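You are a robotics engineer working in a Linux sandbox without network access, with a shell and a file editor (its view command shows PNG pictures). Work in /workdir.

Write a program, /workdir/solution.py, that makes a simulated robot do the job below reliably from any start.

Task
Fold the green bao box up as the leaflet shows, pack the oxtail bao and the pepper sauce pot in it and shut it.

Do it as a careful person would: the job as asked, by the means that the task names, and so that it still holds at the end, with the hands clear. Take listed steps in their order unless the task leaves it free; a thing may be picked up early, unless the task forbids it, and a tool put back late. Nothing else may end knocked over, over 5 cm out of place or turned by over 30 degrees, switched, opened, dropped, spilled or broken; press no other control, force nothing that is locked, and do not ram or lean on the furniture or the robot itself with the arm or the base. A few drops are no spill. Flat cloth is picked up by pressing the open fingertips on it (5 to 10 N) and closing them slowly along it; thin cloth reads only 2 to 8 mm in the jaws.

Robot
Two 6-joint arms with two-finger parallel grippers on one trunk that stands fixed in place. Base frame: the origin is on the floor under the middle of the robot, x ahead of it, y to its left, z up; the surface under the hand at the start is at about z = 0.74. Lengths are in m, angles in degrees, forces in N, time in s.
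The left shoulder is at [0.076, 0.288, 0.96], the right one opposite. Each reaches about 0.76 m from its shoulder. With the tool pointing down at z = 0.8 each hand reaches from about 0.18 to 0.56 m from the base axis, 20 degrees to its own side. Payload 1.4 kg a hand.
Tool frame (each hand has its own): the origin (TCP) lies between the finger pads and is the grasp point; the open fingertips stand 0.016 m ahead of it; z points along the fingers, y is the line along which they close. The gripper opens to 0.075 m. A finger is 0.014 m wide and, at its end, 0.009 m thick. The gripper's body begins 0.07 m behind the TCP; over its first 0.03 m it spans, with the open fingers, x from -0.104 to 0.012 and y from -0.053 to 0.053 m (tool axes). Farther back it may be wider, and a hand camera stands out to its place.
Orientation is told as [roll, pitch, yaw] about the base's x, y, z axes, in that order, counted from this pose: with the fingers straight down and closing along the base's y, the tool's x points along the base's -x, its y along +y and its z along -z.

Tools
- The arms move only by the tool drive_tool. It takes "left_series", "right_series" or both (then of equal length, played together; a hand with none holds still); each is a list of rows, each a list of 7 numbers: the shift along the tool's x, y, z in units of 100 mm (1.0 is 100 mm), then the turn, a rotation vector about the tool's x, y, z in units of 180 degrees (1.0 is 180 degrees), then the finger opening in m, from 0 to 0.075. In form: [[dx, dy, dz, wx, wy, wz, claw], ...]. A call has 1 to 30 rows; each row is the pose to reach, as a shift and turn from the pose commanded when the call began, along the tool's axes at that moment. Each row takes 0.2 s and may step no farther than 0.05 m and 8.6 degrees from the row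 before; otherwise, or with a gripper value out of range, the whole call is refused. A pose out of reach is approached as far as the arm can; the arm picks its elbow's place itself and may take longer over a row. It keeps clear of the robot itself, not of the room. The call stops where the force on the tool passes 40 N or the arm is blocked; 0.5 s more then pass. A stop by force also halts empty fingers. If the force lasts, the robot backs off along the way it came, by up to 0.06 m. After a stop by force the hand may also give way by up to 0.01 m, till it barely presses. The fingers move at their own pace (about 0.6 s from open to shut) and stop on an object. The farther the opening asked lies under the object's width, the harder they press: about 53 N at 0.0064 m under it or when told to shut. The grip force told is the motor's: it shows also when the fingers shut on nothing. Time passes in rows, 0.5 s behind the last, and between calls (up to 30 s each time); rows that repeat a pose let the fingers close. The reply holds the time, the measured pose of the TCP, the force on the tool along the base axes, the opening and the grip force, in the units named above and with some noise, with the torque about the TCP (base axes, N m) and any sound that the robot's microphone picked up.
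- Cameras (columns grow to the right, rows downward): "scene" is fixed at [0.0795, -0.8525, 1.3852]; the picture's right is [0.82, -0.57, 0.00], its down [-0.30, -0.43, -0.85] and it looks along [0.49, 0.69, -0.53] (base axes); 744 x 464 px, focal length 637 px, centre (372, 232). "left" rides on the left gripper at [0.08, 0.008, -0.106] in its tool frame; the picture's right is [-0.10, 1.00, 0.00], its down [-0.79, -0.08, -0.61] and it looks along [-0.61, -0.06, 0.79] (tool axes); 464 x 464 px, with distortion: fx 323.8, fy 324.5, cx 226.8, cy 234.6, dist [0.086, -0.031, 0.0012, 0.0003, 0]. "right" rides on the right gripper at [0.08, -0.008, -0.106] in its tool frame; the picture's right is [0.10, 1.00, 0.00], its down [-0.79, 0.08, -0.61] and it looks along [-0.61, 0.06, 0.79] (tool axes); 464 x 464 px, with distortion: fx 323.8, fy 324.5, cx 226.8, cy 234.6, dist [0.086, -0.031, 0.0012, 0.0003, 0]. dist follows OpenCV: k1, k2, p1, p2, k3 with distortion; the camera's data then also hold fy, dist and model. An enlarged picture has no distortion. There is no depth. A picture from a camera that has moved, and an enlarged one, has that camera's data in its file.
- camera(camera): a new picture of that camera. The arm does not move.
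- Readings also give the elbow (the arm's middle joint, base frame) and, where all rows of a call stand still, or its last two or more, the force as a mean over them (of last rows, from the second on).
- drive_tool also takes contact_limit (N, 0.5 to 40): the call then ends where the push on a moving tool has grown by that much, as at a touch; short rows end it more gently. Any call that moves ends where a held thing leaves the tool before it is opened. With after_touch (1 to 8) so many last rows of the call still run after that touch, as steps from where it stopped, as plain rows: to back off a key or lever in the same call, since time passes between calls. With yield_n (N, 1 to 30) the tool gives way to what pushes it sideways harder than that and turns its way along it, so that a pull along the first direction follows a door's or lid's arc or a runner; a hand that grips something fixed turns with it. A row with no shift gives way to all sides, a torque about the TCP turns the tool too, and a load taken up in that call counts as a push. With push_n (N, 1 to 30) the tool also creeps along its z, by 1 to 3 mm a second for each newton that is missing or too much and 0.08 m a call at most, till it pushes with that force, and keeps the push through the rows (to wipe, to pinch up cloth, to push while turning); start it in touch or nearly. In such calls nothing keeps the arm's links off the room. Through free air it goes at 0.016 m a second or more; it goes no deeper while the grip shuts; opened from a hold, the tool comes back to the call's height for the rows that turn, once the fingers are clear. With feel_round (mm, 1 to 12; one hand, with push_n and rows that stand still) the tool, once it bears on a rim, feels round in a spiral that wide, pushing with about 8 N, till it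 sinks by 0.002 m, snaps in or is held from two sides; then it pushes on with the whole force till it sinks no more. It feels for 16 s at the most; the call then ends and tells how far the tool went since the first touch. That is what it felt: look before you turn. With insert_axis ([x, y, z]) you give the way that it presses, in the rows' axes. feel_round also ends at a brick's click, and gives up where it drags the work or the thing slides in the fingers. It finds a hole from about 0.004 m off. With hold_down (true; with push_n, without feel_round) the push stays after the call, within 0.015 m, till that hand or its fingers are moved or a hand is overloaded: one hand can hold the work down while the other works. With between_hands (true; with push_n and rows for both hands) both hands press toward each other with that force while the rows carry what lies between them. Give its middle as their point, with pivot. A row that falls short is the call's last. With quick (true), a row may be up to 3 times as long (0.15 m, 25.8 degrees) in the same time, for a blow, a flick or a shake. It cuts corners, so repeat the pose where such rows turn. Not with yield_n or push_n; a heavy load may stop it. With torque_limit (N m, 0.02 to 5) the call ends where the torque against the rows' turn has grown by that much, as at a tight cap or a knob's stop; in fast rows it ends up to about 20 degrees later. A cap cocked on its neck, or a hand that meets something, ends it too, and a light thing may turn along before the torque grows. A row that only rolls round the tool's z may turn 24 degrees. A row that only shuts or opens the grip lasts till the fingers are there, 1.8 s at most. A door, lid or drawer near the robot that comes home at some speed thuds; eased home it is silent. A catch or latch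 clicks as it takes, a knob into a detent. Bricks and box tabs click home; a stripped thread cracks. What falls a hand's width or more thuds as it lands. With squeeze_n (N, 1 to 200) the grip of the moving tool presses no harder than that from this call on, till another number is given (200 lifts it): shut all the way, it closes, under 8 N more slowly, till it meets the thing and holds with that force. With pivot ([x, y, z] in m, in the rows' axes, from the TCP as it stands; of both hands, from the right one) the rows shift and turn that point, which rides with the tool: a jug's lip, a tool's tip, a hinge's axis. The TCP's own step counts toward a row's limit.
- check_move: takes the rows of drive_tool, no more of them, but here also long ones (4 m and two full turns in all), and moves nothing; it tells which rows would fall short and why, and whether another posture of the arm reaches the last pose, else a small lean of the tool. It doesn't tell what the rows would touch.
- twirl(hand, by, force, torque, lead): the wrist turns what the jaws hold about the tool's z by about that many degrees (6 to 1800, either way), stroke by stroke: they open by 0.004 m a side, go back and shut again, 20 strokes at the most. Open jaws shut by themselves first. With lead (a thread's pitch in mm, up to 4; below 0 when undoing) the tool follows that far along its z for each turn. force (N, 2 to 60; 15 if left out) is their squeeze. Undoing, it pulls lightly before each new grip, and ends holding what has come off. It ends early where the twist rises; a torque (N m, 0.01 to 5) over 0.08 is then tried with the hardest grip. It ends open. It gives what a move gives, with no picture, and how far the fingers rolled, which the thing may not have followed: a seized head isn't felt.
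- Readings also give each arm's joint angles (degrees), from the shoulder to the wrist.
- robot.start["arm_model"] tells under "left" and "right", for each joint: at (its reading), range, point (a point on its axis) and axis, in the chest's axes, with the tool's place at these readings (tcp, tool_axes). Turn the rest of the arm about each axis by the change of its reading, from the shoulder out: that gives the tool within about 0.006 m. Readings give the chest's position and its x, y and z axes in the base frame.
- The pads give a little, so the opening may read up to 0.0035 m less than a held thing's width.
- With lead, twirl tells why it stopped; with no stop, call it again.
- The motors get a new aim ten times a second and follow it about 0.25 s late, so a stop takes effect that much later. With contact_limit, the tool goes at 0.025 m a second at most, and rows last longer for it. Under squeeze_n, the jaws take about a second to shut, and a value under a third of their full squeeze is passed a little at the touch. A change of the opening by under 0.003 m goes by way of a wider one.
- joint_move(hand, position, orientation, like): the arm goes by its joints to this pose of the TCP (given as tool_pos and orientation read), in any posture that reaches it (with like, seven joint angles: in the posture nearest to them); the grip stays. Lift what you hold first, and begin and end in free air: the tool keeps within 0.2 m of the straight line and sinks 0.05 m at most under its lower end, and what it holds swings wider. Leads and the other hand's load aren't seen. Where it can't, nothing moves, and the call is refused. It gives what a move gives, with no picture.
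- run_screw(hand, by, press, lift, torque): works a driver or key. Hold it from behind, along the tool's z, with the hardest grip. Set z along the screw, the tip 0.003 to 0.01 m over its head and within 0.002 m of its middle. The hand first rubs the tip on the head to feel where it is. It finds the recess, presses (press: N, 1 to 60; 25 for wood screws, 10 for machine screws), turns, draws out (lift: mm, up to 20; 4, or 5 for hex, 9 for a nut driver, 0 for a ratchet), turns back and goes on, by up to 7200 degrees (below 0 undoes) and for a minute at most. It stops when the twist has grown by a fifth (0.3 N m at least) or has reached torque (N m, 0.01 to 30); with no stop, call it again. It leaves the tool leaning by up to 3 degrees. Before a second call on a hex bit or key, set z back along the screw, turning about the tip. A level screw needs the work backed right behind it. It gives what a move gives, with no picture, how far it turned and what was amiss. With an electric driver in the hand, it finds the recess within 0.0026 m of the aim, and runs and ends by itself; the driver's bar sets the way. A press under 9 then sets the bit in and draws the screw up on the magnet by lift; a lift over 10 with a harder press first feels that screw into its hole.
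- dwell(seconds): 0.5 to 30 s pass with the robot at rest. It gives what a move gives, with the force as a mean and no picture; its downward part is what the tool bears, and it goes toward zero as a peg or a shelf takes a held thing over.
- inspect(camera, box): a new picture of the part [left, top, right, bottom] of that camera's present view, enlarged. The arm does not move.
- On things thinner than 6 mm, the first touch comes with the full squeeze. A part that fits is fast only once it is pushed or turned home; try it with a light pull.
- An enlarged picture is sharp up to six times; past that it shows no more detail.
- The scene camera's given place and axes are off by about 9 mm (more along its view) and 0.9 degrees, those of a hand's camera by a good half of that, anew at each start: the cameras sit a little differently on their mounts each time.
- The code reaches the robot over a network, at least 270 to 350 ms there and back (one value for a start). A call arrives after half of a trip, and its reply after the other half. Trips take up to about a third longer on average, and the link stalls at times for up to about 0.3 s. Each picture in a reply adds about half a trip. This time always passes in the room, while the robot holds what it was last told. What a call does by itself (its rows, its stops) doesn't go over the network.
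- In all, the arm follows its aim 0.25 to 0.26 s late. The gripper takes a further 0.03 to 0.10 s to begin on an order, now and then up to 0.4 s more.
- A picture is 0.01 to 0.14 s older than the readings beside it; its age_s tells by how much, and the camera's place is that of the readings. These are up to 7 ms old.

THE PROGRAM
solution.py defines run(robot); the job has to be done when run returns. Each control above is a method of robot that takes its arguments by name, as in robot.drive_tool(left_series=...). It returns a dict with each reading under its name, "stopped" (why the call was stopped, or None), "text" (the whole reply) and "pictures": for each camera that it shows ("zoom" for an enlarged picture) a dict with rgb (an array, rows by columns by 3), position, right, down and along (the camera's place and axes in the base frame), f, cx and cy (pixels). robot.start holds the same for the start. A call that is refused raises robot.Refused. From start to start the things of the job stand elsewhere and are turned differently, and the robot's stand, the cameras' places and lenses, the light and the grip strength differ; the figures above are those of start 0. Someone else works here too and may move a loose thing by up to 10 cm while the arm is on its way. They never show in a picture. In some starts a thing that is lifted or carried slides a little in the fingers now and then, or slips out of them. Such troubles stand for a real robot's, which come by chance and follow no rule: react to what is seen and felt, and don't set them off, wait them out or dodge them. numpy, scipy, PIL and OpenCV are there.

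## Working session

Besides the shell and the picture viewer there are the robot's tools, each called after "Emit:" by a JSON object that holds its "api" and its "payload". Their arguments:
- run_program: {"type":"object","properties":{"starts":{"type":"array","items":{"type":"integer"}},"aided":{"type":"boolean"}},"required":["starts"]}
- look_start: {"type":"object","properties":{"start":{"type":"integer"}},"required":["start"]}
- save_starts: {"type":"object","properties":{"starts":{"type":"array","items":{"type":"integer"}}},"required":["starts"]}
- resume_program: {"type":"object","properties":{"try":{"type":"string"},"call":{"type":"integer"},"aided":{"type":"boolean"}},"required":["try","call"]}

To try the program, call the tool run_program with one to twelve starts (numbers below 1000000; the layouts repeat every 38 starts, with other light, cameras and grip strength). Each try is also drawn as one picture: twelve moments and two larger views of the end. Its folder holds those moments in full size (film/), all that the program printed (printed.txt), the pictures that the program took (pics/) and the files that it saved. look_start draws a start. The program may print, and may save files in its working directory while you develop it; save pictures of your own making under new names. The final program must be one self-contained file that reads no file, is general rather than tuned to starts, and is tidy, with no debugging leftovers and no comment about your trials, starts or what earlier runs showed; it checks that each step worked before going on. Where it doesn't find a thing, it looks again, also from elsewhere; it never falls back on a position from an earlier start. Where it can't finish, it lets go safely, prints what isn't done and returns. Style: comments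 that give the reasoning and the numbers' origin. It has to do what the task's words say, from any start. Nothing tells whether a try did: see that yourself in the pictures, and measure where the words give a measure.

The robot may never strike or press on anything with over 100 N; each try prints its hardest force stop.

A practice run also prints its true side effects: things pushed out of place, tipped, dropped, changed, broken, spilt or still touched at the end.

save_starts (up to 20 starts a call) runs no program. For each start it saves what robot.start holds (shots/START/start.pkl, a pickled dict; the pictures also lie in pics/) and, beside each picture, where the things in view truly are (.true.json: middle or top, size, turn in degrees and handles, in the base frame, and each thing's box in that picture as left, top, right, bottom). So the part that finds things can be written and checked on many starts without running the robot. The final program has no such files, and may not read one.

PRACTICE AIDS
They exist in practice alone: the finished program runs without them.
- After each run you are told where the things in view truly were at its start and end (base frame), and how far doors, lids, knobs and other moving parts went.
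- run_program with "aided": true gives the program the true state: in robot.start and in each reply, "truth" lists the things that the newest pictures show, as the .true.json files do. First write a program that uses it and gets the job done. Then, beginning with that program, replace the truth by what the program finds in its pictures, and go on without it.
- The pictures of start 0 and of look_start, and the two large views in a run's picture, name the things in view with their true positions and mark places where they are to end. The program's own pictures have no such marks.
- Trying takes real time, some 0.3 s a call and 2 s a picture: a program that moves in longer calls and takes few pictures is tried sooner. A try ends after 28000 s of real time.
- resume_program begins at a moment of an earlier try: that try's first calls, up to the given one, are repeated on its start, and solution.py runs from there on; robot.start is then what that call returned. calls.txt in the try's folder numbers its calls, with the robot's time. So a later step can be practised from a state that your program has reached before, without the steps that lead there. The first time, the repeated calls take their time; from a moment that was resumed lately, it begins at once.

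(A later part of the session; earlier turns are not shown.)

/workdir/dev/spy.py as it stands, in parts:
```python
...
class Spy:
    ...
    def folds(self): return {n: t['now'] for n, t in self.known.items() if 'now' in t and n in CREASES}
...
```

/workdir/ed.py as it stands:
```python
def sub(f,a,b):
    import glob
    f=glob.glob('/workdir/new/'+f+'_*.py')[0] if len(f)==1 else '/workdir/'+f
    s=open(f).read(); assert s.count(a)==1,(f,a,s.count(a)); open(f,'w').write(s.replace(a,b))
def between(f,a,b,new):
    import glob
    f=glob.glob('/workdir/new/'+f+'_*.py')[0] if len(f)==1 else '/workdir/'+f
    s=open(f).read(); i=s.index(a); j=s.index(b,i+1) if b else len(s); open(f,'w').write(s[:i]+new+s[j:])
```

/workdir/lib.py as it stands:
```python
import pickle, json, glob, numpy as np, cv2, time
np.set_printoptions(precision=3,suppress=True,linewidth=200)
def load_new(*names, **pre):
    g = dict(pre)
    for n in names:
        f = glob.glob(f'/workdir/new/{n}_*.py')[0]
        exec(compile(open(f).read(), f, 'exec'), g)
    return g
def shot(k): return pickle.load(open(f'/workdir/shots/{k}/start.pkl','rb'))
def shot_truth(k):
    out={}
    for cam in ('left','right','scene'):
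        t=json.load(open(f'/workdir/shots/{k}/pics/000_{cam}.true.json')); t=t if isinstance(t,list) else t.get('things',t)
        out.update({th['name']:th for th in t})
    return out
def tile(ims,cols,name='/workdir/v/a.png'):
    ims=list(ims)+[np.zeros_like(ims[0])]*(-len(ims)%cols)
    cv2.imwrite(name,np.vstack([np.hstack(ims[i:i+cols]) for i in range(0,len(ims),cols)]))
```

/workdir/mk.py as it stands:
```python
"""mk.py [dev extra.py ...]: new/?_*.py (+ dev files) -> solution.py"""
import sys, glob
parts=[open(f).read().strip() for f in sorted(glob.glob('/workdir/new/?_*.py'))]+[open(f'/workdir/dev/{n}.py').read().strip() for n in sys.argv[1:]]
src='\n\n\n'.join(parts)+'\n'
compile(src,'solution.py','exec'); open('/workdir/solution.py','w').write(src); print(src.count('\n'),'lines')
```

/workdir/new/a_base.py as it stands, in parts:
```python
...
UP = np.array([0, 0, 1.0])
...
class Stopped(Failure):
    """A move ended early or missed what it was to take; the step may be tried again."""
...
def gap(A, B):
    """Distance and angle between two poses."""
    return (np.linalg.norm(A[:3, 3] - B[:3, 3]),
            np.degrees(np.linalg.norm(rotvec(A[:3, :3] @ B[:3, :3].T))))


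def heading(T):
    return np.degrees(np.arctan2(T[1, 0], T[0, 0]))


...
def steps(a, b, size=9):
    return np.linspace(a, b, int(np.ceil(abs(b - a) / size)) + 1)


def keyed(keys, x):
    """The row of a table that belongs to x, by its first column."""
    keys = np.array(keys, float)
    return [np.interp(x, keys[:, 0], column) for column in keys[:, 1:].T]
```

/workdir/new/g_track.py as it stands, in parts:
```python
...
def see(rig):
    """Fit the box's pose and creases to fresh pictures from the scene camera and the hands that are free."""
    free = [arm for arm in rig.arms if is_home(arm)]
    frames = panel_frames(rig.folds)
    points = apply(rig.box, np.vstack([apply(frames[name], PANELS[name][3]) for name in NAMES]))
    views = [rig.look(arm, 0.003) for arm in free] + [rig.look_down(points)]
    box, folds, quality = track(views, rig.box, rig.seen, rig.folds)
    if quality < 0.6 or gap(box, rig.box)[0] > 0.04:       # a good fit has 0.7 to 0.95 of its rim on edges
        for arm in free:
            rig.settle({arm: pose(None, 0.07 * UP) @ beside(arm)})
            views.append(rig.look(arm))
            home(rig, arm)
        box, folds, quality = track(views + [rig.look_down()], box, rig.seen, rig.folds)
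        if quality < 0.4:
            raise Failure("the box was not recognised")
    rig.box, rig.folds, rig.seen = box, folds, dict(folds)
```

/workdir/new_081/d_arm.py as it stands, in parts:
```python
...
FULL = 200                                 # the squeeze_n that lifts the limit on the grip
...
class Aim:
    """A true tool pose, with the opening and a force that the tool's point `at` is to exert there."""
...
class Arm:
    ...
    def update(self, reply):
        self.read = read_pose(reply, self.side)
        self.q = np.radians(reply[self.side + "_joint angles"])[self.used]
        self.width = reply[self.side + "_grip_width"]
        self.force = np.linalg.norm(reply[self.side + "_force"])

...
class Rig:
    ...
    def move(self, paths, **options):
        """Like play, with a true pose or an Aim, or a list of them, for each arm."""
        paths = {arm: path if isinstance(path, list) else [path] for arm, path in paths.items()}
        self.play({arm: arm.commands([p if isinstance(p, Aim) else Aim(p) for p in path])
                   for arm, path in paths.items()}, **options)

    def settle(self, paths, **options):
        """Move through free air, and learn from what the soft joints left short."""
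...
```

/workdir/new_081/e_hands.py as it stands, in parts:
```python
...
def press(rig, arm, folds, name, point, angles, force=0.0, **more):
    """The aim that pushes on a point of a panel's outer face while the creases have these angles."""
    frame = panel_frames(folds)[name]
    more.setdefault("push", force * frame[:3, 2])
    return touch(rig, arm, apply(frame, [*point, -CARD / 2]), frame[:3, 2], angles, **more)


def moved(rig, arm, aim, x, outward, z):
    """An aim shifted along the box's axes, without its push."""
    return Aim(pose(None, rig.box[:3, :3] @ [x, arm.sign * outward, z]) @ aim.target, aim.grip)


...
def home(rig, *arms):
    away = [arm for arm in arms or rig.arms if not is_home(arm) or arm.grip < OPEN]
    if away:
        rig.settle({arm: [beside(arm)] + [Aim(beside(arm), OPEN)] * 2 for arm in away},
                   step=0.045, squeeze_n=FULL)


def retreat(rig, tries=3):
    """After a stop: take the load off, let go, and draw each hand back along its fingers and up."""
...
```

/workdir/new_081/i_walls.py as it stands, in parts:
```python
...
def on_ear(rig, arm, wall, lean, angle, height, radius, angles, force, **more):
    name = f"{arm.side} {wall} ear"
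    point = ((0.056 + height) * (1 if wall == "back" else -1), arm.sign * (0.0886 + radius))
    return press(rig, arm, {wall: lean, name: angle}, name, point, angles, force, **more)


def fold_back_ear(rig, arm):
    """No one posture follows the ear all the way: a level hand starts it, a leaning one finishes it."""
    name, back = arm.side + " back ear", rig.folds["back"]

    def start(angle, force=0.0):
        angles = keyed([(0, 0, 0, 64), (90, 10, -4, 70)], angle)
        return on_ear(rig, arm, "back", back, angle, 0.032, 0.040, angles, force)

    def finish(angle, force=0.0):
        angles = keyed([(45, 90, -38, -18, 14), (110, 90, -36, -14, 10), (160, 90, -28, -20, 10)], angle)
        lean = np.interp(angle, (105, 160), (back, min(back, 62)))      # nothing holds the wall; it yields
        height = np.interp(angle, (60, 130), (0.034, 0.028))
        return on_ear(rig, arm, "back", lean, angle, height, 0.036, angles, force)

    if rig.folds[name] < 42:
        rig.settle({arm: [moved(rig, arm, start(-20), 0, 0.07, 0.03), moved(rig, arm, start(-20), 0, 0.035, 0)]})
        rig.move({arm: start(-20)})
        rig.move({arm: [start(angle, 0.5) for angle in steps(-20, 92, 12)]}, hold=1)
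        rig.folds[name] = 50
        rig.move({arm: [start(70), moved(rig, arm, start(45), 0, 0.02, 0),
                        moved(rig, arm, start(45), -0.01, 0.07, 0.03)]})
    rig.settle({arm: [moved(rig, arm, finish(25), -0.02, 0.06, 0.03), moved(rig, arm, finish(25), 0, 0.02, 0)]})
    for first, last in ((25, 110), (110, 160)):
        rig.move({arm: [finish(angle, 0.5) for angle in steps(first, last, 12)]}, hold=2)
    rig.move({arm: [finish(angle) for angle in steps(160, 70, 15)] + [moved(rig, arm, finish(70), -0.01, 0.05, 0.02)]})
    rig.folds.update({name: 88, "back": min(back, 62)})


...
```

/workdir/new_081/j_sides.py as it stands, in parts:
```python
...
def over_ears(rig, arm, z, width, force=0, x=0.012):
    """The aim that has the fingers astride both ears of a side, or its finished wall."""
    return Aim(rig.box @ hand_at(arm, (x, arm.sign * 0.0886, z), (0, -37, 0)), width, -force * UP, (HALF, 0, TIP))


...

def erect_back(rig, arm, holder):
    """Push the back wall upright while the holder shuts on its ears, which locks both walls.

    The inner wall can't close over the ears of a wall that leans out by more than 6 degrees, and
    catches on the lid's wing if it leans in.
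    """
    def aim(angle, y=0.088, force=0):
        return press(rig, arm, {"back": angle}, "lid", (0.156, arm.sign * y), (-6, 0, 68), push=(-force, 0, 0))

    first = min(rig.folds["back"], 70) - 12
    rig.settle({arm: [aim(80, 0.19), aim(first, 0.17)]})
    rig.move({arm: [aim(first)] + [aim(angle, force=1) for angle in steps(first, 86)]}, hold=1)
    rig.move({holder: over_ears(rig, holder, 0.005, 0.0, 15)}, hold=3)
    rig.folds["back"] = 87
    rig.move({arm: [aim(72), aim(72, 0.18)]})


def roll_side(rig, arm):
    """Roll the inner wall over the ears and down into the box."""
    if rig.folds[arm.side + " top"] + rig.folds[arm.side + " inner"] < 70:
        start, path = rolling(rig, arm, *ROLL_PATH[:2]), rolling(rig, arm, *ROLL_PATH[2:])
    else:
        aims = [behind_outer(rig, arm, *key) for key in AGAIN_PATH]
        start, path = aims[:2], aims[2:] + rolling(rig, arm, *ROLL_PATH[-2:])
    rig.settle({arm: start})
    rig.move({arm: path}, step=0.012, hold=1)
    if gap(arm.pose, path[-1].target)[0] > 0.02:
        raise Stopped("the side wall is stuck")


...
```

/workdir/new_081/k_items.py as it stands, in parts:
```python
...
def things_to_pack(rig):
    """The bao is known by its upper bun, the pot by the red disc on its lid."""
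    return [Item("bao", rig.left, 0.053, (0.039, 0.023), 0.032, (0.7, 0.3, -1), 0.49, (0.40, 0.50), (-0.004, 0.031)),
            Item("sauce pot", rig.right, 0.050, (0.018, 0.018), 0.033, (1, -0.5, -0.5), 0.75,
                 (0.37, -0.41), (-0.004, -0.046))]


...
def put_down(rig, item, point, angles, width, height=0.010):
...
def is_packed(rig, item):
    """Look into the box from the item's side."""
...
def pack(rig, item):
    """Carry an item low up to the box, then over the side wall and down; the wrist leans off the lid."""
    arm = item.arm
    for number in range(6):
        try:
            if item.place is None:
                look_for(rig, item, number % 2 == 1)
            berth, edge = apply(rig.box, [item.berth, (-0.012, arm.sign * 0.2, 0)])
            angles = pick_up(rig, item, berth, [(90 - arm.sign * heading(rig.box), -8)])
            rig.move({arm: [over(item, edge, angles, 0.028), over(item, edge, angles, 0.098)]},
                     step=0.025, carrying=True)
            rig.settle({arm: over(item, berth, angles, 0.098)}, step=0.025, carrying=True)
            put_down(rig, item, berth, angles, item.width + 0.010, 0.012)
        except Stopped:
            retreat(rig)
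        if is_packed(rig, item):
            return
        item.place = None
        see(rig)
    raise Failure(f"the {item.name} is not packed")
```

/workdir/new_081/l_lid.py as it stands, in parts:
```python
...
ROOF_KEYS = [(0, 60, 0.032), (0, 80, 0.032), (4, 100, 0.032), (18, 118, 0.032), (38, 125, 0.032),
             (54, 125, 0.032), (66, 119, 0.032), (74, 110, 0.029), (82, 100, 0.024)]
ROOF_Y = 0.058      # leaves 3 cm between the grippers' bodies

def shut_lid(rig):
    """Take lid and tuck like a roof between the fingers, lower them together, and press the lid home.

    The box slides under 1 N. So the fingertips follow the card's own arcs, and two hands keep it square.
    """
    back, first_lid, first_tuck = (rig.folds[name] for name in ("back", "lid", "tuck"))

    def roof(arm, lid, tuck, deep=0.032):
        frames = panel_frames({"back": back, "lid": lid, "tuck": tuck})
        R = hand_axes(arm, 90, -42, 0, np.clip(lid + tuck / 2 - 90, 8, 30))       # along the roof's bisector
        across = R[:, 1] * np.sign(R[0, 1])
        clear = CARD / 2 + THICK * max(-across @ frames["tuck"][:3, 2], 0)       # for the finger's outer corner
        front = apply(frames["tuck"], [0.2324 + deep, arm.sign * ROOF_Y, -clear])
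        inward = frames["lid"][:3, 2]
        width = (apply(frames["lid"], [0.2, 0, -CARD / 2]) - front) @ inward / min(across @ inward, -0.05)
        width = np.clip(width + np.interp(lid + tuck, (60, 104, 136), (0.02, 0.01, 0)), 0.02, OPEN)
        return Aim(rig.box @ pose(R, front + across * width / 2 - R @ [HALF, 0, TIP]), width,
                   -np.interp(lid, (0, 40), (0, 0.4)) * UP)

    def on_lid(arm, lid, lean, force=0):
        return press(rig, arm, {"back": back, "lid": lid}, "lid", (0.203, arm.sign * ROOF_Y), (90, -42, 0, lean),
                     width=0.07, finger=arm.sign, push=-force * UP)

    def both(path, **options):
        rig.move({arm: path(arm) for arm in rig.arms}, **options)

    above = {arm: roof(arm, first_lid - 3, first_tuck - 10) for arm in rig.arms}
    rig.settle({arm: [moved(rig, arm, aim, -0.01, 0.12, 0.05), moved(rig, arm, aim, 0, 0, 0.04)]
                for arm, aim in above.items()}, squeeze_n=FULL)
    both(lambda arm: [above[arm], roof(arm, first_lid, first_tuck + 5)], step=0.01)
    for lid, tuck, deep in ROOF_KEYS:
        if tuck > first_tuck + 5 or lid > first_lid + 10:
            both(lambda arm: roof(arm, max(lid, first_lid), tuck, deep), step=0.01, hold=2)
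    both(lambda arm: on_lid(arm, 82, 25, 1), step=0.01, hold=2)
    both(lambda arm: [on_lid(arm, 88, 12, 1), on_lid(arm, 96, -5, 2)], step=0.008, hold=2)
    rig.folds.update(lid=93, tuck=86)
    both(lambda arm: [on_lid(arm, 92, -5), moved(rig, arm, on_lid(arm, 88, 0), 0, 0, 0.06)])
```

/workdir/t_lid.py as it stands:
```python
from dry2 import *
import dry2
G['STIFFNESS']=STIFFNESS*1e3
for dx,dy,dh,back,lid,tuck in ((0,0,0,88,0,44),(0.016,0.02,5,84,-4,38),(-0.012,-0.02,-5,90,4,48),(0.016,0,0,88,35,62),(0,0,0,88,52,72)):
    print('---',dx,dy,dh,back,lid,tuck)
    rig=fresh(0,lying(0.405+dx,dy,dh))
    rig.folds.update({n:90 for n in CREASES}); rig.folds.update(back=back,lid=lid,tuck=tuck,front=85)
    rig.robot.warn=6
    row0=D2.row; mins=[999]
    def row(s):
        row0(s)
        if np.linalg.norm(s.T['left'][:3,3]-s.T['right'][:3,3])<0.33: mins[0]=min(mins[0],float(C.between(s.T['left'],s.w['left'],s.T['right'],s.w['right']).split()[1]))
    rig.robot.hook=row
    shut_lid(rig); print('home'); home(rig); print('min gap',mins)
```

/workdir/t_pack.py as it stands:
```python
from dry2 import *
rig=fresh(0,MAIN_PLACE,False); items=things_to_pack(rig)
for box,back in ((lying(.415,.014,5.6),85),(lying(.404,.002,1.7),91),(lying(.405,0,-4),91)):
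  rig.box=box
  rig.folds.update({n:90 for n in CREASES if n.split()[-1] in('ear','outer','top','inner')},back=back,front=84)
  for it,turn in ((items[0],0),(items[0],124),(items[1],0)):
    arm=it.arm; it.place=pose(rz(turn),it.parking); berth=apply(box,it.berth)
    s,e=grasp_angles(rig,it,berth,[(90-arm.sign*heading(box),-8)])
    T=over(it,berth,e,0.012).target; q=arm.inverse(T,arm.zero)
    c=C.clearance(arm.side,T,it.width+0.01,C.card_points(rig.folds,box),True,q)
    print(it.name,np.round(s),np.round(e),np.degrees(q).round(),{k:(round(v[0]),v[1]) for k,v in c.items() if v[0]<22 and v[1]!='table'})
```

```bash
cd /workdir && cat > e2.py <<'EOF'
from ed import *
# see: a held box that has moved
sub('g','''    rig.box, rig.folds, rig.seen = box, folds, dict(folds)''','''    strayed = (np.array(gap(box, rig.box)) > (0.02, 7)).any()
    rig.box, rig.folds, rig.seen = box, folds, dict(folds)
    if strayed and len(free) < 2:
        raise Stopped("the box has moved under the hand that holds it")''')
# back ear
between('i','    def start(angle, force=0.0):','    def finish(','''    def start(angle, force=0.0):       # the wall gives way before the ear does, till it is past upright
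        lean = np.interp(angle, (0, 30), (back, 95))
        radius, *angles = keyed([(0, 0.041, 0, 0, 64), (45, 0.038, 5, -2, 67), (90, 0.033, 10, -4, 70)], angle)
        return on_ear(rig, arm, "back", lean, angle, np.interp(back, (60, 84), (0.034, 0.026)), radius, angles, force)

''')
sub('i','''        rig.settle({arm: [moved(rig, arm, start(-20), 0, 0.07, 0.03), moved(rig, arm, start(-20), 0, 0.035, 0)]})
        rig.move({arm: start(-20)})
        rig.move({arm: [start(angle, 0.5) for angle in steps(-20, 92, 12)]}, hold=1)
''','''        rig.settle({arm: [moved(rig, arm, start(-16), 0, 0.07, 0.03), moved(rig, arm, start(-16), 0, 0.035, 0)]})
        rig.move({arm: start(-16)})
        rig.move({arm: [start(angle, 1.2) for angle in steps(-16, 88, 12)]}, hold=1)
''')
# erect
between('j','def erect_back','def roll_side','''def erect_back(rig, arm, holder):
    """Hold the back wall at about 87 degrees while the holder shuts on its ears, which locks both walls.

    The inner wall can't close over the ears of a wall under 84 degrees, and lands on the top of one
    over 90. That is finer than the arm can aim, so the wall is let back from where it stops: at
    91.5 degrees its ears meet the floor.
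    """
    def aim(angle, y=0.082, force=0):
        return press(rig, arm, {"back": angle}, "lid", (0.156, arm.sign * y), (-6, 0, 68), push=(-force, 0, 0))

    first = min(rig.folds["back"], 70) - 12
    rig.settle({arm: [aim(80, 0.19), aim(first, 0.17)]})
    rig.move({arm: [aim(first)] + [aim(angle, force=1) for angle in steps(first, 87)]}, hold=1)
    rig.move({arm: moved(rig, arm, Aim(arm.pose), 0.009, 0, 0)}, hold=1)
    rig.move({holder: over_ears(rig, holder, 0.005, 0.0, 15)}, hold=3)
    rig.folds["back"] = 87
    rig.move({arm: [aim(72), aim(72, 0.18)]})


''')
sub('j','''    if gap(arm.pose, path[-1].target)[0] > 0.02:''','''    if gap(arm.pose, path[-1].target)[0] > 0.025:''')
# packing
sub('k','(-0.004, 0.031)','(0.001, 0.031)')
sub('k','(-0.004, -0.046)','(0.001, -0.046)')
sub('k','''heading(rig.box), -8)])''','''heading(rig.box), -7)])''')
sub('k','item.width + 0.010, 0.012)','item.width + 0.008, 0.012)')
sub('k','''            put_down(rig, item, berth, angles, item.width + 0.008, 0.012)
        except Stopped:
            retreat(rig)
        if is_packed(rig, item):
            return
        item.place = None
        see(rig)
''','''            put_down(rig, item, berth, angles, item.width + 0.008, 0.012)
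            if is_packed(rig, item):
                return
        except Stopped:
            retreat(rig)
        see(rig)
        if is_packed(rig, item):
            return
        item.place = None
''')
# lid
sub('l','(66, 119, 0.032), (74, 110, 0.029), (82, 100, 0.024)]','(66, 119, 0.030), (73, 110, 0.024)]')
between('l','def shut_lid(rig):','    def roof(','''def on_lid(rig, arm, lid, lean, width=0.07, force=0):
    """The aim that has the rear finger on the lid; wide open, the other one passes in front of the box."""
    return press(rig, arm, {"back": rig.folds["back"], "lid": lid}, "lid", (0.203, arm.sign * ROOF_Y),
                 (90, -42, 0, lean), width=width, finger=arm.sign, push=-force * UP)


def push_lid_home(rig):
    rig.move({arm: [on_lid(rig, arm, 85, 2, force=1), on_lid(rig, arm, 96, -5, force=3)] for arm in rig.arms},
             step=0.008, hold=2)
    rig.folds.update(lid=93, tuck=86)
    rig.move({arm: [on_lid(rig, arm, 92, -5), moved(rig, arm, on_lid(rig, arm, 88, 0), 0, 0, 0.06)]
              for arm in rig.arms})


def shut_lid(rig):
    """Take lid and tuck like a roof between the fingers, lower them together, and press the lid home.

    The box slides under 1 N. So the fingertips follow the card's own arcs, and two hands keep it square.
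    """
    back, first_lid, first_tuck = (rig.folds[name] for name in ("back", "lid", "tuck"))
    if first_lid > 64 and first_tuck > 88:       # the tuck is inside the front wall already
        aims = {arm: on_lid(rig, arm, first_lid - 6, 5) for arm in rig.arms}
        rig.settle({arm: [moved(rig, arm, aim, 0, 0.1, 0.05), moved(rig, arm, aim, 0, 0, 0.04), aim]
                    for arm, aim in aims.items()}, squeeze_n=FULL)
        return push_lid_home(rig)

''')
between('l','    def on_lid(arm, lid, lean, force=0):','    def both(','')
between('l','    both(lambda arm: on_lid(arm, 82, 25, 1)','','''    both(lambda arm: [on_lid(rig, arm, 75, 15, 0.04, 0.5), on_lid(rig, arm, 75, 5, 0.055, 0.5)], step=0.01, hold=1)
    both(lambda arm: on_lid(rig, arm, 76, 5, force=0.5), hold=2)
    push_lid_home(rig)
''')
EOF
python3 e2.py && sed -n 50,125p new/l_lid.py && python3 t_lid.py 2>&1 | cut -c1-200 | head -70; sed -i 's/heading(box),-8)/heading(box),-7)/; s/it.width+0.01/it.width+0.008/; s/(lying(.404,.002,1.7),91),(lying(.405,0,-4),91)/(lying(.404,.002,1.7),88),(lying(.405,0,-4),88)/' t_pack.py; python3 t_pack.py
```

```text
        [0], [0], [0], [15, 0.045, 0.105], [25, 0.05, 0.15])]
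    see(rig)
    for _ in range(2):
        if rig.folds[arm.side + " wing"] < WING_IN:
            fold_wing(rig, arm)
            home(rig, arm)
            see(rig)
    rig.move({holder: leave}, squeeze_n=FULL)


# Lid, tuck, and the front finger's distance from the tuck's crease. The tuck is squeezed well past the
# right angle, so that its edge comes down inside the front wall.
ROOF_KEYS = [(0, 60, 0.032), (0, 80, 0.032), (4, 100, 0.032), (18, 118, 0.032), (38, 125, 0.032),
             (54, 125, 0.032), (66, 119, 0.030), (73, 110, 0.024)]
ROOF_Y = 0.058      # leaves 3 cm between the grippers' bodies


def on_lid(rig, arm, lid, lean, width=0.07, force=0):
    """The aim that has the rear finger on the lid; wide open, the other one passes in front of the box."""
    return press(rig, arm, {"back": rig.folds["back"], "lid": lid}, "lid", (0.203, arm.sign * ROOF_Y),
                 (90, -42, 0, lean), width=width, finger=arm.sign, push=-force * UP)


def push_lid_home(rig):
    rig.move({arm: [on_lid(rig, arm, 85, 2, force=1), on_lid(rig, arm, 96, -5, force=3)] for arm in rig.arms},
             step=0.008, hold=2)
    rig.folds.update(lid=93, tuck=86)
    rig.move({arm: [on_lid(rig, arm, 92, -5), moved(rig, arm, on_lid(rig, arm, 88, 0), 0, 0, 0.06)]
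              for arm in rig.arms})


def shut_lid(rig):
    """Take lid and tuck like a roof between the fingers, lower them together, and press the lid home.

    The box slides under 1 N. So the fingertips follow the card's own arcs, and two hands keep it square.
    """
    back, first_lid, first_tuck = (rig.folds[name] for name in ("back", "lid", "tuck"))
    if first_lid > 64 and first_tuck > 88:       # the tuck is inside the front wall already
        aims = {arm: on_lid(rig, arm, first_lid - 6, 5) for arm in rig.arms}
        rig.settle({arm: [moved(rig, arm, aim, 0, 0.1, 0.05), moved(rig, arm, aim, 0, 0, 0.04), aim]
                    for arm, aim in aims.items()}, squeeze_n=FULL)
        return push_lid_home(rig)

    def roof(arm, lid, tuck, deep=0.032):
        frames = panel_frames({"back": back, "lid": lid, "tuck": tuck})
        R = hand_axes(arm, 90, -42, 0, np.clip(lid + tuck / 2 - 90, 8, 30))       # along the roof's bisector
        across = R[:, 1] * np.sign(R[0, 1])
        clear = CARD / 2 + THICK * max(-across @ frames["tuck"][:3, 2], 0)       # for the finger's outer corner
        front = apply(frames["tuck"], [0.2324 + deep, arm.sign * ROOF_Y, -clear])
        inward = frames["lid"][:3, 2]
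        width = (apply(frames["lid"], [0.2, 0, -CARD / 2]) - front) @ inward / min(across @ inward, -0.05)
        width = np.clip(width + np.interp(lid + tuck, (60, 104, 136), (0.02, 0.01, 0)), 0.02, OPEN)
        return Aim(rig.box @ pose(R, front + across * width / 2 - R @ [HALF, 0, TIP]), width,
                   -np.interp(lid, (0, 40), (0, 0.4)) * UP)

    def both(path, **options):
        rig.move({arm: path(arm) for arm in rig.arms}, **options)

    above = {arm: roof(arm, first_lid - 3, first_tuck - 10) for arm in rig.arms}
    rig.settle({arm: [moved(rig, arm, aim, -0.01, 0.12, 0.05), moved(rig, arm, aim, 0, 0, 0.04)]
                for arm, aim in above.items()}, squeeze_n=FULL)
    both(lambda arm: [above[arm], roof(arm, first_lid, first_tuck + 5)], step=0.01)
    for lid, tuck, deep in ROOF_KEYS:
        if tuck > first_tuck + 5 or lid > first_lid + 10:
            both(lambda arm: roof(arm, max(lid, first_lid), tuck, deep), step=0.01, hold=2)
    both(lambda arm: [on_lid(rig, arm, 75, 15, 0.04, 0.5), on_lid(rig, arm, 75, 5, 0.055, 0.5)], step=0.01, hold=1)
    both(lambda arm: on_lid(rig, arm, 76, 5, force=0.5), hold=2)
    push_lid_home(rig)
--- 0 0 0 88 0 44
home
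min gap [39.0]
--- 0.016 0.02 5 84 -4 38
#3 right margin 2 joint 4 row 6/12  shut_lid:109
home
min gap [39.0]
--- -0.012 -0.02 -5 90 4 48
#12 {'right trunk': '-3 j5[ 0.17 -0.17  1.02]'} both:106 < shut_lid:114
home
min gap [39.0]
--- 0.016 0 0 88 35 62
home
min gap [39.0]
--- 0 0 0 88 52 72
home
min gap [39.0]
bao [  0. -18.   0.] [ 84. -18.  -7.] [ 36.  39. 102.  22.  82. -46.] {'finger+1': (16, 'back'), 'finger-1': (5, 'front'), 'body': (6, 'front'), 'tip+1': (13, 'floor'), 'tip-1': (6, 'floor'), 'j6': (8, 'tuck')}
bao [ 56. -18.   0.] [ 84. -18.  -7.] [ 36.  39. 102.  22.  82. -46.] {'finger+1': (16, 'back'), 'finger-1': (5, 'front'), 'body': (6, 'front'), 'tip+1': (13, 'floor'), 'tip-1': (6, 'floor'), 'j6': (8, 'tuck')}
sauce pot [ 60 -18   0] [ 96. -18.  -7.] [ 37.  42.  97.  26.  78. -56.] {'finger+1': (6, 'front'), 'finger-1': (14, 'right inner'), 'body': (6, 'front'), 'tip+1': (6, 'floor'), 'tip-1': (12, 'floor'), 'j6': (5, 'tuck')}
bao [  0. -18.   0.] [ 88. -18.  -7.] [ 38.  39. 102.  22.  81. -48.] {'finger+1': (14, 'lid'), 'finger-1': (5, 'front'), 'body': (6, 'front'), 'tip+1': (13, 'floor'), 'tip-1': (6, 'floor'), 'j6': (0, 'tuck')}
bao [ 56. -18.   0.] [ 88. -18.  -7.] [ 38.  39. 102.  22.  81. -48.] {'finger+1': (14, 'lid'), 'finger-1': (5, 'front'), 'body': (6, 'front'), 'tip+1': (13, 'floor'), 'tip-1': (6, 'floor'), 'j6': (0, 'tuck')}
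sauce pot [ 60 -18   0] [ 92. -18.  -7.] [ 37.  38. 103.  22.  80. -52.] {'finger+1': (6, 'front'), 'finger-1': (14, 'right inner'), 'body': (6, 'front'), 'tip+1': (6, 'floor'), 'tip-1': (12, 'floor'), 'j6': (-2, 'tuck')}
bao [  0. -18.   0.] [ 94. -18.  -7.] [ 38.  40. 100.  24.  79. -54.] {'finger+1': (14, 'lid'), 'finger-1': (5, 'front'), 'body': (6, 'front'), 'tip+1': (13, 'floor'), 'tip-1': (6, 'floor'), 'j6': (-3, 'tuck'), 'link': (21, 'tuck')}
bao [ 56. -18.   0.] [ 94. -18.  -7.] [ 38.  40. 100.  24.  79. -54.] {'finger+1': (14, 'lid'), 'finger-1': (5, 'front'), 'body': (6, 'front'), 'tip+1': (13, 'floor'), 'tip-1': (6, 'floor'), 'j6': (-3, 'tuck'), 'link': (21, 'tuck')}
sauce pot [ 60 -18   0] [ 86. -18.  -7.] [ 37.  38. 105.  21.  81. -46.] {'finger+1': (6, 'front'), 'finger-1': (14, 'right inner'), 'body': (6, 'front'), 'tip+1': (6, 'floor'), 'tip-1': (12, 'floor'), 'j6': (0, 'tuck')}
```

```bash
cd /workdir && time python3 dry2.py 0 0 0 ears side 2>&1 | cut -c1-200 | head -60
```

```text
== fold the back wall up
#22 {'left trunk': '-21 j5[0.12 0.2  1.02]'} raise_back:69 < fold_back_wall:18
   96 s
== fold the front wall up
   50 s
== fold the ears in
#84 {'right card': '5 tip-1-right front ear'} grip_front:103 < fold_ears:187 < fold_all_ears:31
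#88 {'left card': '6 tip+1-table'} fold_back_ear:153 < fold_ears:192 < fold_all_ears:31
   106 s
== fold and lock the side walls
#111 {'left card': '4 tip-1-left inner'} hook:29 < raise_side:41 < fold_side:139
#150 {'right card': '4 tip+1-right inner'} hook:29 < raise_side:41 < fold_side:139
   182 s
== pack the bao and the pot
   44 s
== fold the lid's wings and tuck
#198 right margin 2 joint 4 row 16/24  fold_lid_flaps:46 < fold_wings:51
   63 s
== shut the lid
   30 s
real	1m10.128s
user	1m4.688s
sys	0m0.416s
```

```bash
cd /workdir && python3 - <<'EOF'
from ed import *
sub('k','(0.001, 0.031)','(0.004, 0.031)')
sub('k','(0.001, -0.046)','(0.004, -0.046)')
sub('k','''heading(rig.box), -7)])''','''heading(rig.box), -9)])''')
EOF
sed -i 's/heading(box),-7)/heading(box),-9)/' t_pack.py; python3 t_pack.py | cut -c60-; python3 mk.py spy
```

```text
 83. -45.] {'finger+1': (14, 'back'), 'finger-1': (5, 'front'), 'body': (5, 'front'), 'tip+1': (13, 'floor'), 'tip-1': (5, 'floor'), 'j6': (12, 'tuck')}
 83. -45.] {'finger+1': (14, 'back'), 'finger-1': (5, 'front'), 'body': (5, 'front'), 'tip+1': (13, 'floor'), 'tip-1': (5, 'floor'), 'j6': (12, 'tuck')}
3.  80. -56.] {'finger+1': (7, 'front'), 'finger-1': (14, 'right inner'), 'body': (6, 'front'), 'tip+1': (7, 'floor'), 'tip-1': (14, 'floor'), 'j6': (7, 'tuck')}
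 82. -47.] {'finger+1': (13, 'back'), 'finger-1': (5, 'front'), 'body': (5, 'front'), 'tip+1': (13, 'back'), 'tip-1': (5, 'floor'), 'j6': (3, 'tuck')}
 82. -47.] {'finger+1': (13, 'back'), 'finger-1': (5, 'front'), 'body': (5, 'front'), 'tip+1': (13, 'back'), 'tip-1': (5, 'floor'), 'j6': (3, 'tuck')}
0.  81. -52.] {'finger+1': (7, 'front'), 'finger-1': (14, 'back'), 'body': (6, 'front'), 'tip+1': (7, 'floor'), 'tip-1': (14, 'back'), 'j6': (0, 'tuck')}
 80. -53.] {'finger+1': (13, 'back'), 'finger-1': (5, 'front'), 'body': (5, 'front'), 'tip+1': (13, 'back'), 'tip-1': (5, 'floor'), 'j6': (0, 'tuck')}
 80. -53.] {'finger+1': (13, 'back'), 'finger-1': (5, 'front'), 'body': (5, 'front'), 'tip+1': (13, 'back'), 'tip-1': (5, 'floor'), 'j6': (0, 'tuck')}
8.  83. -46.] {'finger+1': (7, 'front'), 'finger-1': (14, 'back'), 'body': (6, 'front'), 'tip+1': (7, 'floor'), 'tip-1': (14, 'back'), 'j6': (4, 'tuck')}
2027 lines
```

Emit:
{"api": "run_program", "payload": {"starts": [10,15,18,19], "aided": true}}

```text
start 10: the program ran to its end; ended at 1134 s after 474 calls; force stops 0; side effects: none; picture: runs/082_start10/film.png
truly, at the start (base frame, m): green bao box middle [0.436, -0.034, 0.741], turned -78.0 degrees; oxtail bao middle [0.483, 0.356, 0.761], turned -5.0 degrees; green bao box inside top [0.44, -0.033, 0.742], turned -78.0 degrees; pepper sauce pot middle [0.341, -0.236, 0.756], turned -117.0 degrees; green bao box right inner wall middle [0.477, -0.225, 0.741], turned to 0.0 degrees (shut 90.0, open 0.0); green bao box right front ear middle [0.374, -0.163, 0.741], turned to -0.0 degrees (shut 90.0, open 0.0); green bao box right wall top middle [0.469, -0.191, 0.741], turned to 0.0 degrees (shut 90.0, open 0.0); green bao box left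 inner wall middle [0.395, 0.157, 0.741], turned to 0.0 degrees (shut 90.0, open 0.0); green bao box right outer wall middle [0.462, -0.156, 0.741], turned to -0.0 degrees (shut 90.0, open 0.0)
truly, at the end (base frame, m): green bao box middle [0.423, 0.003, 0.741], turned -89.0 degrees; green bao box left wall top middle [0.421, 0.092, 0.808], turned to 84.9 degrees (shut 90.0, open 0.0); green bao box right wall top middle [0.425, -0.086, 0.808], turned to 88.4 degrees (shut 90.0, open 0.0); green bao box left outer wall middle [0.421, 0.094, 0.775], turned to 89.6 degrees (shut 90.0, open 0.0); green bao box left front ear middle [0.387, 0.091, 0.775], turned to 89.5 degrees (shut 90.0, open 0.0); green bao box left inner wall middle [0.421, 0.089, 0.775], turned to 94.5 degrees (shut 90.0, open 0.0); green bao box right front ear middle [0.391, -0.086, 0.775], turned to 89.5 degrees (shut 90.0, open 0.0); green bao box right outer wall middle [0.426, -0.088, 0.775], turned to 89.6 degrees (shut 90.0, open 0.0); green bao box right lid wing middle [0.426, -0.08, 0.781], turned to 89.7 degrees (shut 90.0, open 0.0); green bao box right inner wall middle [0.425, -0.083, 0.775], turned to 91.0 degrees (shut 90.0, open 0.0); green bao box lid middle [0.424, 0.003, 0.806], turned to 91.9 degrees (shut 90.0, open 0.0); green bao box tuck flap middle [0.369, 0.002, 0.773], turned to 87.5 degrees (shut 90.0, open 0.0); green bao box front wall middle [0.364, 0.002, 0.774], turned to 83.9 degrees (shut 90.0, open 0.0); green bao box back wall middle [0.479, 0.004, 0.775], turned to 90.2 degrees (shut 90.0, open 0.0); leaflet middle [0.804, -0.36, 0.873], turned -94.0 degrees
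truly, parts that move: green bao box right inner wall turns from 90 (shut) to 0 (open) degrees: 0 at the start, 0 to 108.4 on the way, 91 at the end; green bao box right front ear turns from 90 (shut) to 0 (open) degrees: -0 at the start, -8.4 to 166.6 on the way, 89.5 at the end; green bao box right wall top turns from 90 (shut) to 0 (open) degrees: 0 at the start, -0.5 to 99.3 on the way, 88.4 at the end; green bao box left inner wall turns from 90 (shut) to 0 (open) degrees: 0 at the start, 0 to 136 on the way, 94.5 at the end; green bao box right outer wall turns from 90 (shut) to 0 (open) degrees: -0 at the start, -2.1 to 90.1 on the way, 89.6 at the end; green bao box left front ear turns from 90 (shut) to 0 (open) degrees: -0 at the start, -8.4 to 164.4 on the way, 89.5 at the end; green bao box left outer wall turns from 90 (shut) to 0 (open) degrees: -0 at the start, -0.6 to 90.4 on the way, 89.6 at the end; green bao box front wall turns from 90 (shut) to 0 (open) degrees: 0 at the start, 0 to 145 on the way, 83.9 at the end

start 15: the program ran to its end; ended at 1112 s after 479 calls; force stops 0; side effects: none; picture: runs/082_start15/film.png
truly, at the start (base frame, m): green bao box middle [0.378, 0.09, 0.741], turned -94.0 degrees; oxtail bao middle [0.308, 0.349, 0.761], turned 149.0 degrees; green bao box inside top [0.382, 0.09, 0.742], turned -94.0 degrees; pepper sauce pot middle [0.505, -0.253, 0.756], turned -60.0 degrees; green bao box left front ear middle [0.297, 0.208, 0.741], turned to -0.0 degrees (shut 90.0, open 0.0); green bao box front wall middle [0.289, 0.095, 0.741], turned to 0.0 degrees (shut 90.0, open 0.0); green bao box left outer wall middle [0.386, 0.214, 0.741], turned to -0.0 degrees (shut 90.0, open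 0.0); green bao box left wall top middle [0.388, 0.25, 0.741], turned to 0.0 degrees (shut 90.0, open 0.0); green bao box left inner wall middle [0.39, 0.285, 0.741], turned to 0.0 degrees (shut 90.0, open 0.0); green bao box right front ear middle [0.283, -0.018, 0.741], turned to -0.0 degrees (shut 90.0, open 0.0); green bao box left back ear middle [0.473, 0.197, 0.741], turned to 0.0 degrees (shut 90.0, open 0.0); green bao box back wall middle [0.467, 0.084, 0.741], turned to -0.0 degrees (shut 90.0, open 0.0); green bao box right outer wall middle [0.37, -0.034, 0.741], turned to -0.0 degrees (shut 90.0, open 0.0); green bao box right wall top middle [0.368, -0.07, 0.741], turned to 0.0 degrees (shut 90.0, open 0.0); green bao box right back ear middle [0.459, -0.029, 0.741], turned to 0.0 degrees (shut 90.0, open 0.0); square curry jar middle [0.455, -0.72, 0.79], turned -98.0 degrees
truly, at the end (base frame, m): green bao box middle [0.4, 0.002, 0.741], turned -89.0 degrees; green bao box left wall top middle [0.398, 0.091, 0.808], turned to 85.6 degrees (shut 90.0, open 0.0); green bao box right wall top middle [0.401, -0.087, 0.808], turned to 88.1 degrees (shut 90.0, open 0.0); green bao box left outer wall middle [0.398, 0.093, 0.775], turned to 89.6 degrees (shut 90.0, open 0.0); green bao box left front ear middle [0.364, 0.09, 0.775], turned to 89.5 degrees (shut 90.0, open 0.0); green bao box left lid wing middle [0.401, 0.085, 0.781], turned to 89.5 degrees (shut 90.0, open 0.0); green bao box left inner wall middle [0.398, 0.088, 0.775], turned to 93.8 degrees (shut 90.0, open 0.0); green bao box right outer wall middle [0.401, -0.089, 0.775], turned to 89.6 degrees (shut 90.0, open 0.0); green bao box right front ear middle [0.368, -0.087, 0.775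], turned to 89.5 degrees (shut 90.0, open 0.0); green bao box right lid wing middle [0.404, -0.081, 0.781], turned to 89.6 degrees (shut 90.0, open 0.0); green bao box right inner wall middle [0.401, -0.084, 0.775], turned to 91.2 degrees (shut 90.0, open 0.0); green bao box lid middle [0.402, 0.002, 0.806], turned to 93.4 degrees (shut 90.0, open 0.0); green bao box tuck flap middle [0.347, 0.001, 0.773], turned to 86.0 degrees (shut 90.0, open 0.0); green bao box front wall middle [0.341, 0.001, 0.774], turned to 85.6 degrees (shut 90.0, open 0.0); green bao box back wall middle [0.456, 0.003, 0.775], turned to 88.7 degrees (shut 90.0, open 0.0); leaflet middle [0.71, -0.259, 0.873], turned -102.0 degrees
truly, parts that move: green bao box left front ear turns from 90 (shut) to 0 (open) degrees: -0 at the start, -9.3 to 163.7 on the way, 89.5 at the end; green bao box front wall turns from 90 (shut) to 0 (open) degrees: 0 at the start, 0 to 145.4 on the way, 85.6 at the end; green bao box left outer wall turns from 90 (shut) to 0 (open) degrees: -0 at the start, -0.8 to 90.4 on the way, 89.6 at the end; green bao box left wall top turns from 90 (shut) to 0 (open) degrees: 0 at the start, -0.5 to 87.6 on the way, 85.6 at the end; green bao box left inner wall turns from 90 (shut) to 0 (open) degrees: 0 at the start, 0 to 136.5 on the way, 93.8 at the end; green bao box right front ear turns from 90 (shut) to 0 (open) degrees: -0 at the start, -9.3 to 164.8 on the way, 89.5 at the end; green bao box left back ear turns from 90 (shut) to 0 (open) degrees: 0 at the start, -13.7 to 164.1 on the way, 89.5 at the end; green bao box back wall turns from 90 (shut) to 0 (open) degrees: -0 at the start, -0 to 147.2 on the way, 88.7 at the end

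start 18: the program ran to its end; ended at 1124 s after 490 calls; force stops 0; side effects: none; picture: runs/082_start18/film.png
truly, at the start (base frame, m): green bao box middle [0.389, 0.067, 0.741], turned -50.0 degrees; oxtail bao middle [0.488, 0.475, 0.761], turned -33.0 degrees; green bao box inside top [0.392, 0.069, 0.742], turned -50.0 degrees; pepper sauce pot middle [0.501, -0.204, 0.756], turned 36.0 degrees; green bao box left back ear middle [0.382, 0.21, 0.741], turned to 0.0 degrees (shut 90.0, open 0.0); green bao box left wall top middle [0.285, 0.189, 0.741], turned to 0.0 degrees (shut 90.0, open 0.0); green bao box left outer wall middle [0.308, 0.161, 0.741], turned to -0.0 degrees (shut 90.0, open 0.0); green bao box left inner wall middle [0.262, 0.216, 0.741], turned to 0.0 degrees (shut 90.0, open 0.0); green bao box left lid wing middle [0.455, 0.264, 0.741], turned to 0.0 degrees (shut 90.0, open 0.0); green bao box left front ear middle [0.248, 0.096, 0.741], turned to -0.0 degrees (shut 90.0, open 0.0); green bao box back wall middle [0.457, 0.125, 0.741], turned to -0.0 degrees (shut 90.0, open 0.0); green bao box lid middle [0.524, 0.182, 0.741], turned to -0.0 degrees (shut 90.0, open 0.0); green bao box front wall middle [0.321, 0.009, 0.741], turned to 0.0 degrees (shut 90.0, open 0.0); green bao box tuck flap middle [0.589, 0.237, 0.741], turned to -0.0 degrees (shut 90.0, open 0.0); green bao box right back ear middle [0.529, 0.037, 0.741], turned to 0.0 degrees (shut 90.0, open 0.0); green bao box right outer wall middle [0.469, -0.028, 0.741], turned to -0.0 degrees (shut 90.0, open 0.0)
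truly, at the end (base frame, m): green bao box middle [0.416, -0.008, 0.741], turned -93.0 degrees; green bao box right wall top middle [0.411, -0.096, 0.808], turned to 88.1 degrees (shut 90.0, open 0.0); green bao box left wall top middle [0.421, 0.081, 0.808], turned to 84.6 degrees (shut 90.0, open 0.0); green bao box right outer wall middle [0.411, -0.099, 0.775], turned to 89.6 degrees (shut 90.0, open 0.0); green bao box right lid wing middle [0.412, -0.09, 0.781], turned to 89.2 degrees (shut 90.0, open 0.0); green bao box right front ear middle [0.377, -0.094, 0.775], turned to 89.5 degrees (shut 90.0, open 0.0); green bao box right inner wall middle [0.411, -0.093, 0.775], turned to 91.2 degrees (shut 90.0, open 0.0); green bao box left front ear middle [0.386, 0.083, 0.775], turned to 89.5 degrees (shut 90.0, open 0.0); green bao box left outer wall middle [0.421, 0.083, 0.775], turned to 89.6 degrees (shut 90.0, open 0.0); green bao box left lid wing middle [0.421, 0.075, 0.781], turned to 90.4 degrees (shut 90.0, open 0.0); green bao box left inner wall middle [0.421, 0.078, 0.776], turned to 94.7 degrees (shut 90.0, open 0.0); green bao box lid middle [0.417, -0.008, 0.806], turned to 91.7 degrees (shut 90.0, open 0.0); green bao box tuck flap middle [0.362, -0.005, 0.773], turned to 87.7 degrees (shut 90.0, open 0.0); green bao box front wall middle [0.357, -0.004, 0.774], turned to 83.9 degrees (shut 90.0, open 0.0); green bao box back wall middle [0.472, -0.011, 0.775], turned to 90.4 degrees (shut 90.0, open 0.0); leaflet middle [0.766, -0.154, 0.873], turned -97.0 degrees
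truly, parts that move: green bao box left back ear turns from 90 (shut) to 0 (open) degrees: 0 at the start, -11.1 to 166.8 on the way, 89.5 at the end; green bao box left wall top turns from 90 (shut) to 0 (open) degrees: 0 at the start, -0.5 to 87.6 on the way, 84.6 at the end; green bao box left outer wall turns from 90 (shut) to 0 (open) degrees: -0 at the start, -0.8 to 90.4 on the way, 89.6 at the end; green bao box left inner wall turns from 90 (shut) to 0 (open) degrees: 0 at the start, 0 to 138.7 on the way, 94.7 at the end; green bao box left lid wing turns from 90 (shut) to 0 (open) degrees: 0 at the start, -39.7 to 167.9 on the way, 90.4 at the end; green bao box left front ear turns from 90 (shut) to 0 (open) degrees: -0 at the start, -8.2 to 165.6 on the way, 89.5 at the end; green bao box back wall turns from 90 (shut) to 0 (open) degrees: -0 at the start, -0 to 146 on the way, 90.4 at the end; green bao box lid turns from 90 (shut) to 0 (open) degrees: -0 at the start, -4.7 to 91.7 on the way, 91.7 at the end

start 19: the program ran to its end; ended at 1296 s after 534 calls; force stops 0; side effects: none; picture: runs/082_start19/film.png
truly, at the start (base frame, m): green bao box middle [0.42, 0.044, 0.741], turned -92.0 degrees; oxtail bao middle [0.358, 0.377, 0.761], turned -159.0 degrees; green bao box inside top [0.424, 0.044, 0.742], turned -92.0 degrees; pepper sauce pot middle [0.558, -0.153, 0.756], turned 156.0 degrees; green bao box left front ear middle [0.336, 0.159, 0.741], turned to -0.0 degrees (shut 90.0, open 0.0); green bao box left inner wall middle [0.426, 0.239, 0.741], turned to 0.0 degrees (shut 90.0, open 0.0); green bao box left wall top middle [0.425, 0.204, 0.741], turned to 0.0 degrees (shut 90.0, open 0.0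); green bao box left outer wall middle [0.424, 0.168, 0.741], turned to -0.0 degrees (shut 90.0, open 0.0); square curry jar middle [0.505, -0.72, 0.79], turned -98.0 degrees; green bao box front wall middle [0.331, 0.046, 0.741], turned to 0.0 degrees (shut 90.0, open 0.0); square allspice jar middle [0.595, -0.67, 0.79], turned -82.0 degrees; green bao box left back ear middle [0.511, 0.154, 0.741], turned to 0.0 degrees (shut 90.0, open 0.0); green bao box right inner wall middle [0.415, -0.152, 0.741], turned to 0.0 degrees (shut 90.0, open 0.0); green bao box back wall middle [0.51, 0.041, 0.741], turned to -0.0 degrees (shut 90.0, open 0.0); green bao box left lid wing middle [0.602, 0.146, 0.741], turned to 0.0 degrees (shut 90.0, open 0.0); green bao box right wall top middle [0.416, -0.117, 0.741], turned to 0.0 degrees (shut 90.0, open 0.0)
truly, at the end (base frame, m): green bao box middle [0.433, 0.01, 0.741], turned -86.0 degrees; green bao box right wall top middle [0.44, -0.078, 0.808], turned to 88.0 degrees (shut 90.0, open 0.0); green bao box left wall top middle [0.427, 0.099, 0.808], turned to 84.4 degrees (shut 90.0, open 0.0); green bao box right front ear middle [0.405, -0.081, 0.775], turned to 89.5 degrees (shut 90.0, open 0.0); green bao box right outer wall middle [0.44, -0.081, 0.775], turned to 89.6 degrees (shut 90.0, open 0.0); green bao box left outer wall middle [0.427, 0.101, 0.775], turned to 89.6 degrees (shut 90.0, open 0.0); green bao box right lid wing middle [0.439, -0.072, 0.781], turned to 89.2 degrees (shut 90.0, open 0.0); green bao box left front ear middle [0.392, 0.096, 0.775], turned to 89.5 degrees (shut 90.0, open 0.0); green bao box left lid wing middle [0.427, 0.093, 0.781], turned to 89.2 degrees (shut 90.0, open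 0.0); green bao box right inner wall middle [0.44, -0.075, 0.775], turned to 91.4 degrees (shut 90.0, open 0.0); green bao box left inner wall middle [0.427, 0.096, 0.776], turned to 95.0 degrees (shut 90.0, open 0.0); green bao box lid middle [0.433, 0.01, 0.806], turned to 91.1 degrees (shut 90.0, open 0.0); green bao box front wall middle [0.374, 0.006, 0.774], turned to 83.9 degrees (shut 90.0, open 0.0); green bao box tuck flap middle [0.379, 0.006, 0.773], turned to 88.5 degrees (shut 90.0, open 0.0); green bao box back wall middle [0.488, 0.014, 0.775], turned to 91.1 degrees (shut 90.0, open 0.0); leaflet middle [0.82, -0.256, 0.873], turned -90.0 degrees
truly, parts that move: green bao box left front ear turns from 90 (shut) to 0 (open) degrees: -0 at the start, -6.9 to 163.8 on the way, 89.5 at the end; green bao box left inner wall turns from 90 (shut) to 0 (open) degrees: 0 at the start, 0 to 137.7 on the way, 95 at the end; green bao box left wall top turns from 90 (shut) to 0 (open) degrees: 0 at the start, -0.5 to 87.6 on the way, 84.4 at the end; green bao box left outer wall turns from 90 (shut) to 0 (open) degrees: -0 at the start, -0.9 to 90.4 on the way, 89.6 at the end; green bao box front wall turns from 90 (shut) to 0 (open) degrees: 0 at the start, 0 to 144.2 on the way, 83.9 at the end; green bao box left back ear turns from 90 (shut) to 0 (open) degrees: 0 at the start, -11.2 to 163.9 on the way, 89.5 at the end; green bao box right inner wall turns from 90 (shut) to 0 (open) degrees: 0 at the start, 0 to 107.5 on the way, 91.4 at the end; green bao box back wall turns from 90 (shut) to 0 (open) degrees: -0 at the start, -0 to 146 on the way, 91.1 at the end
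```

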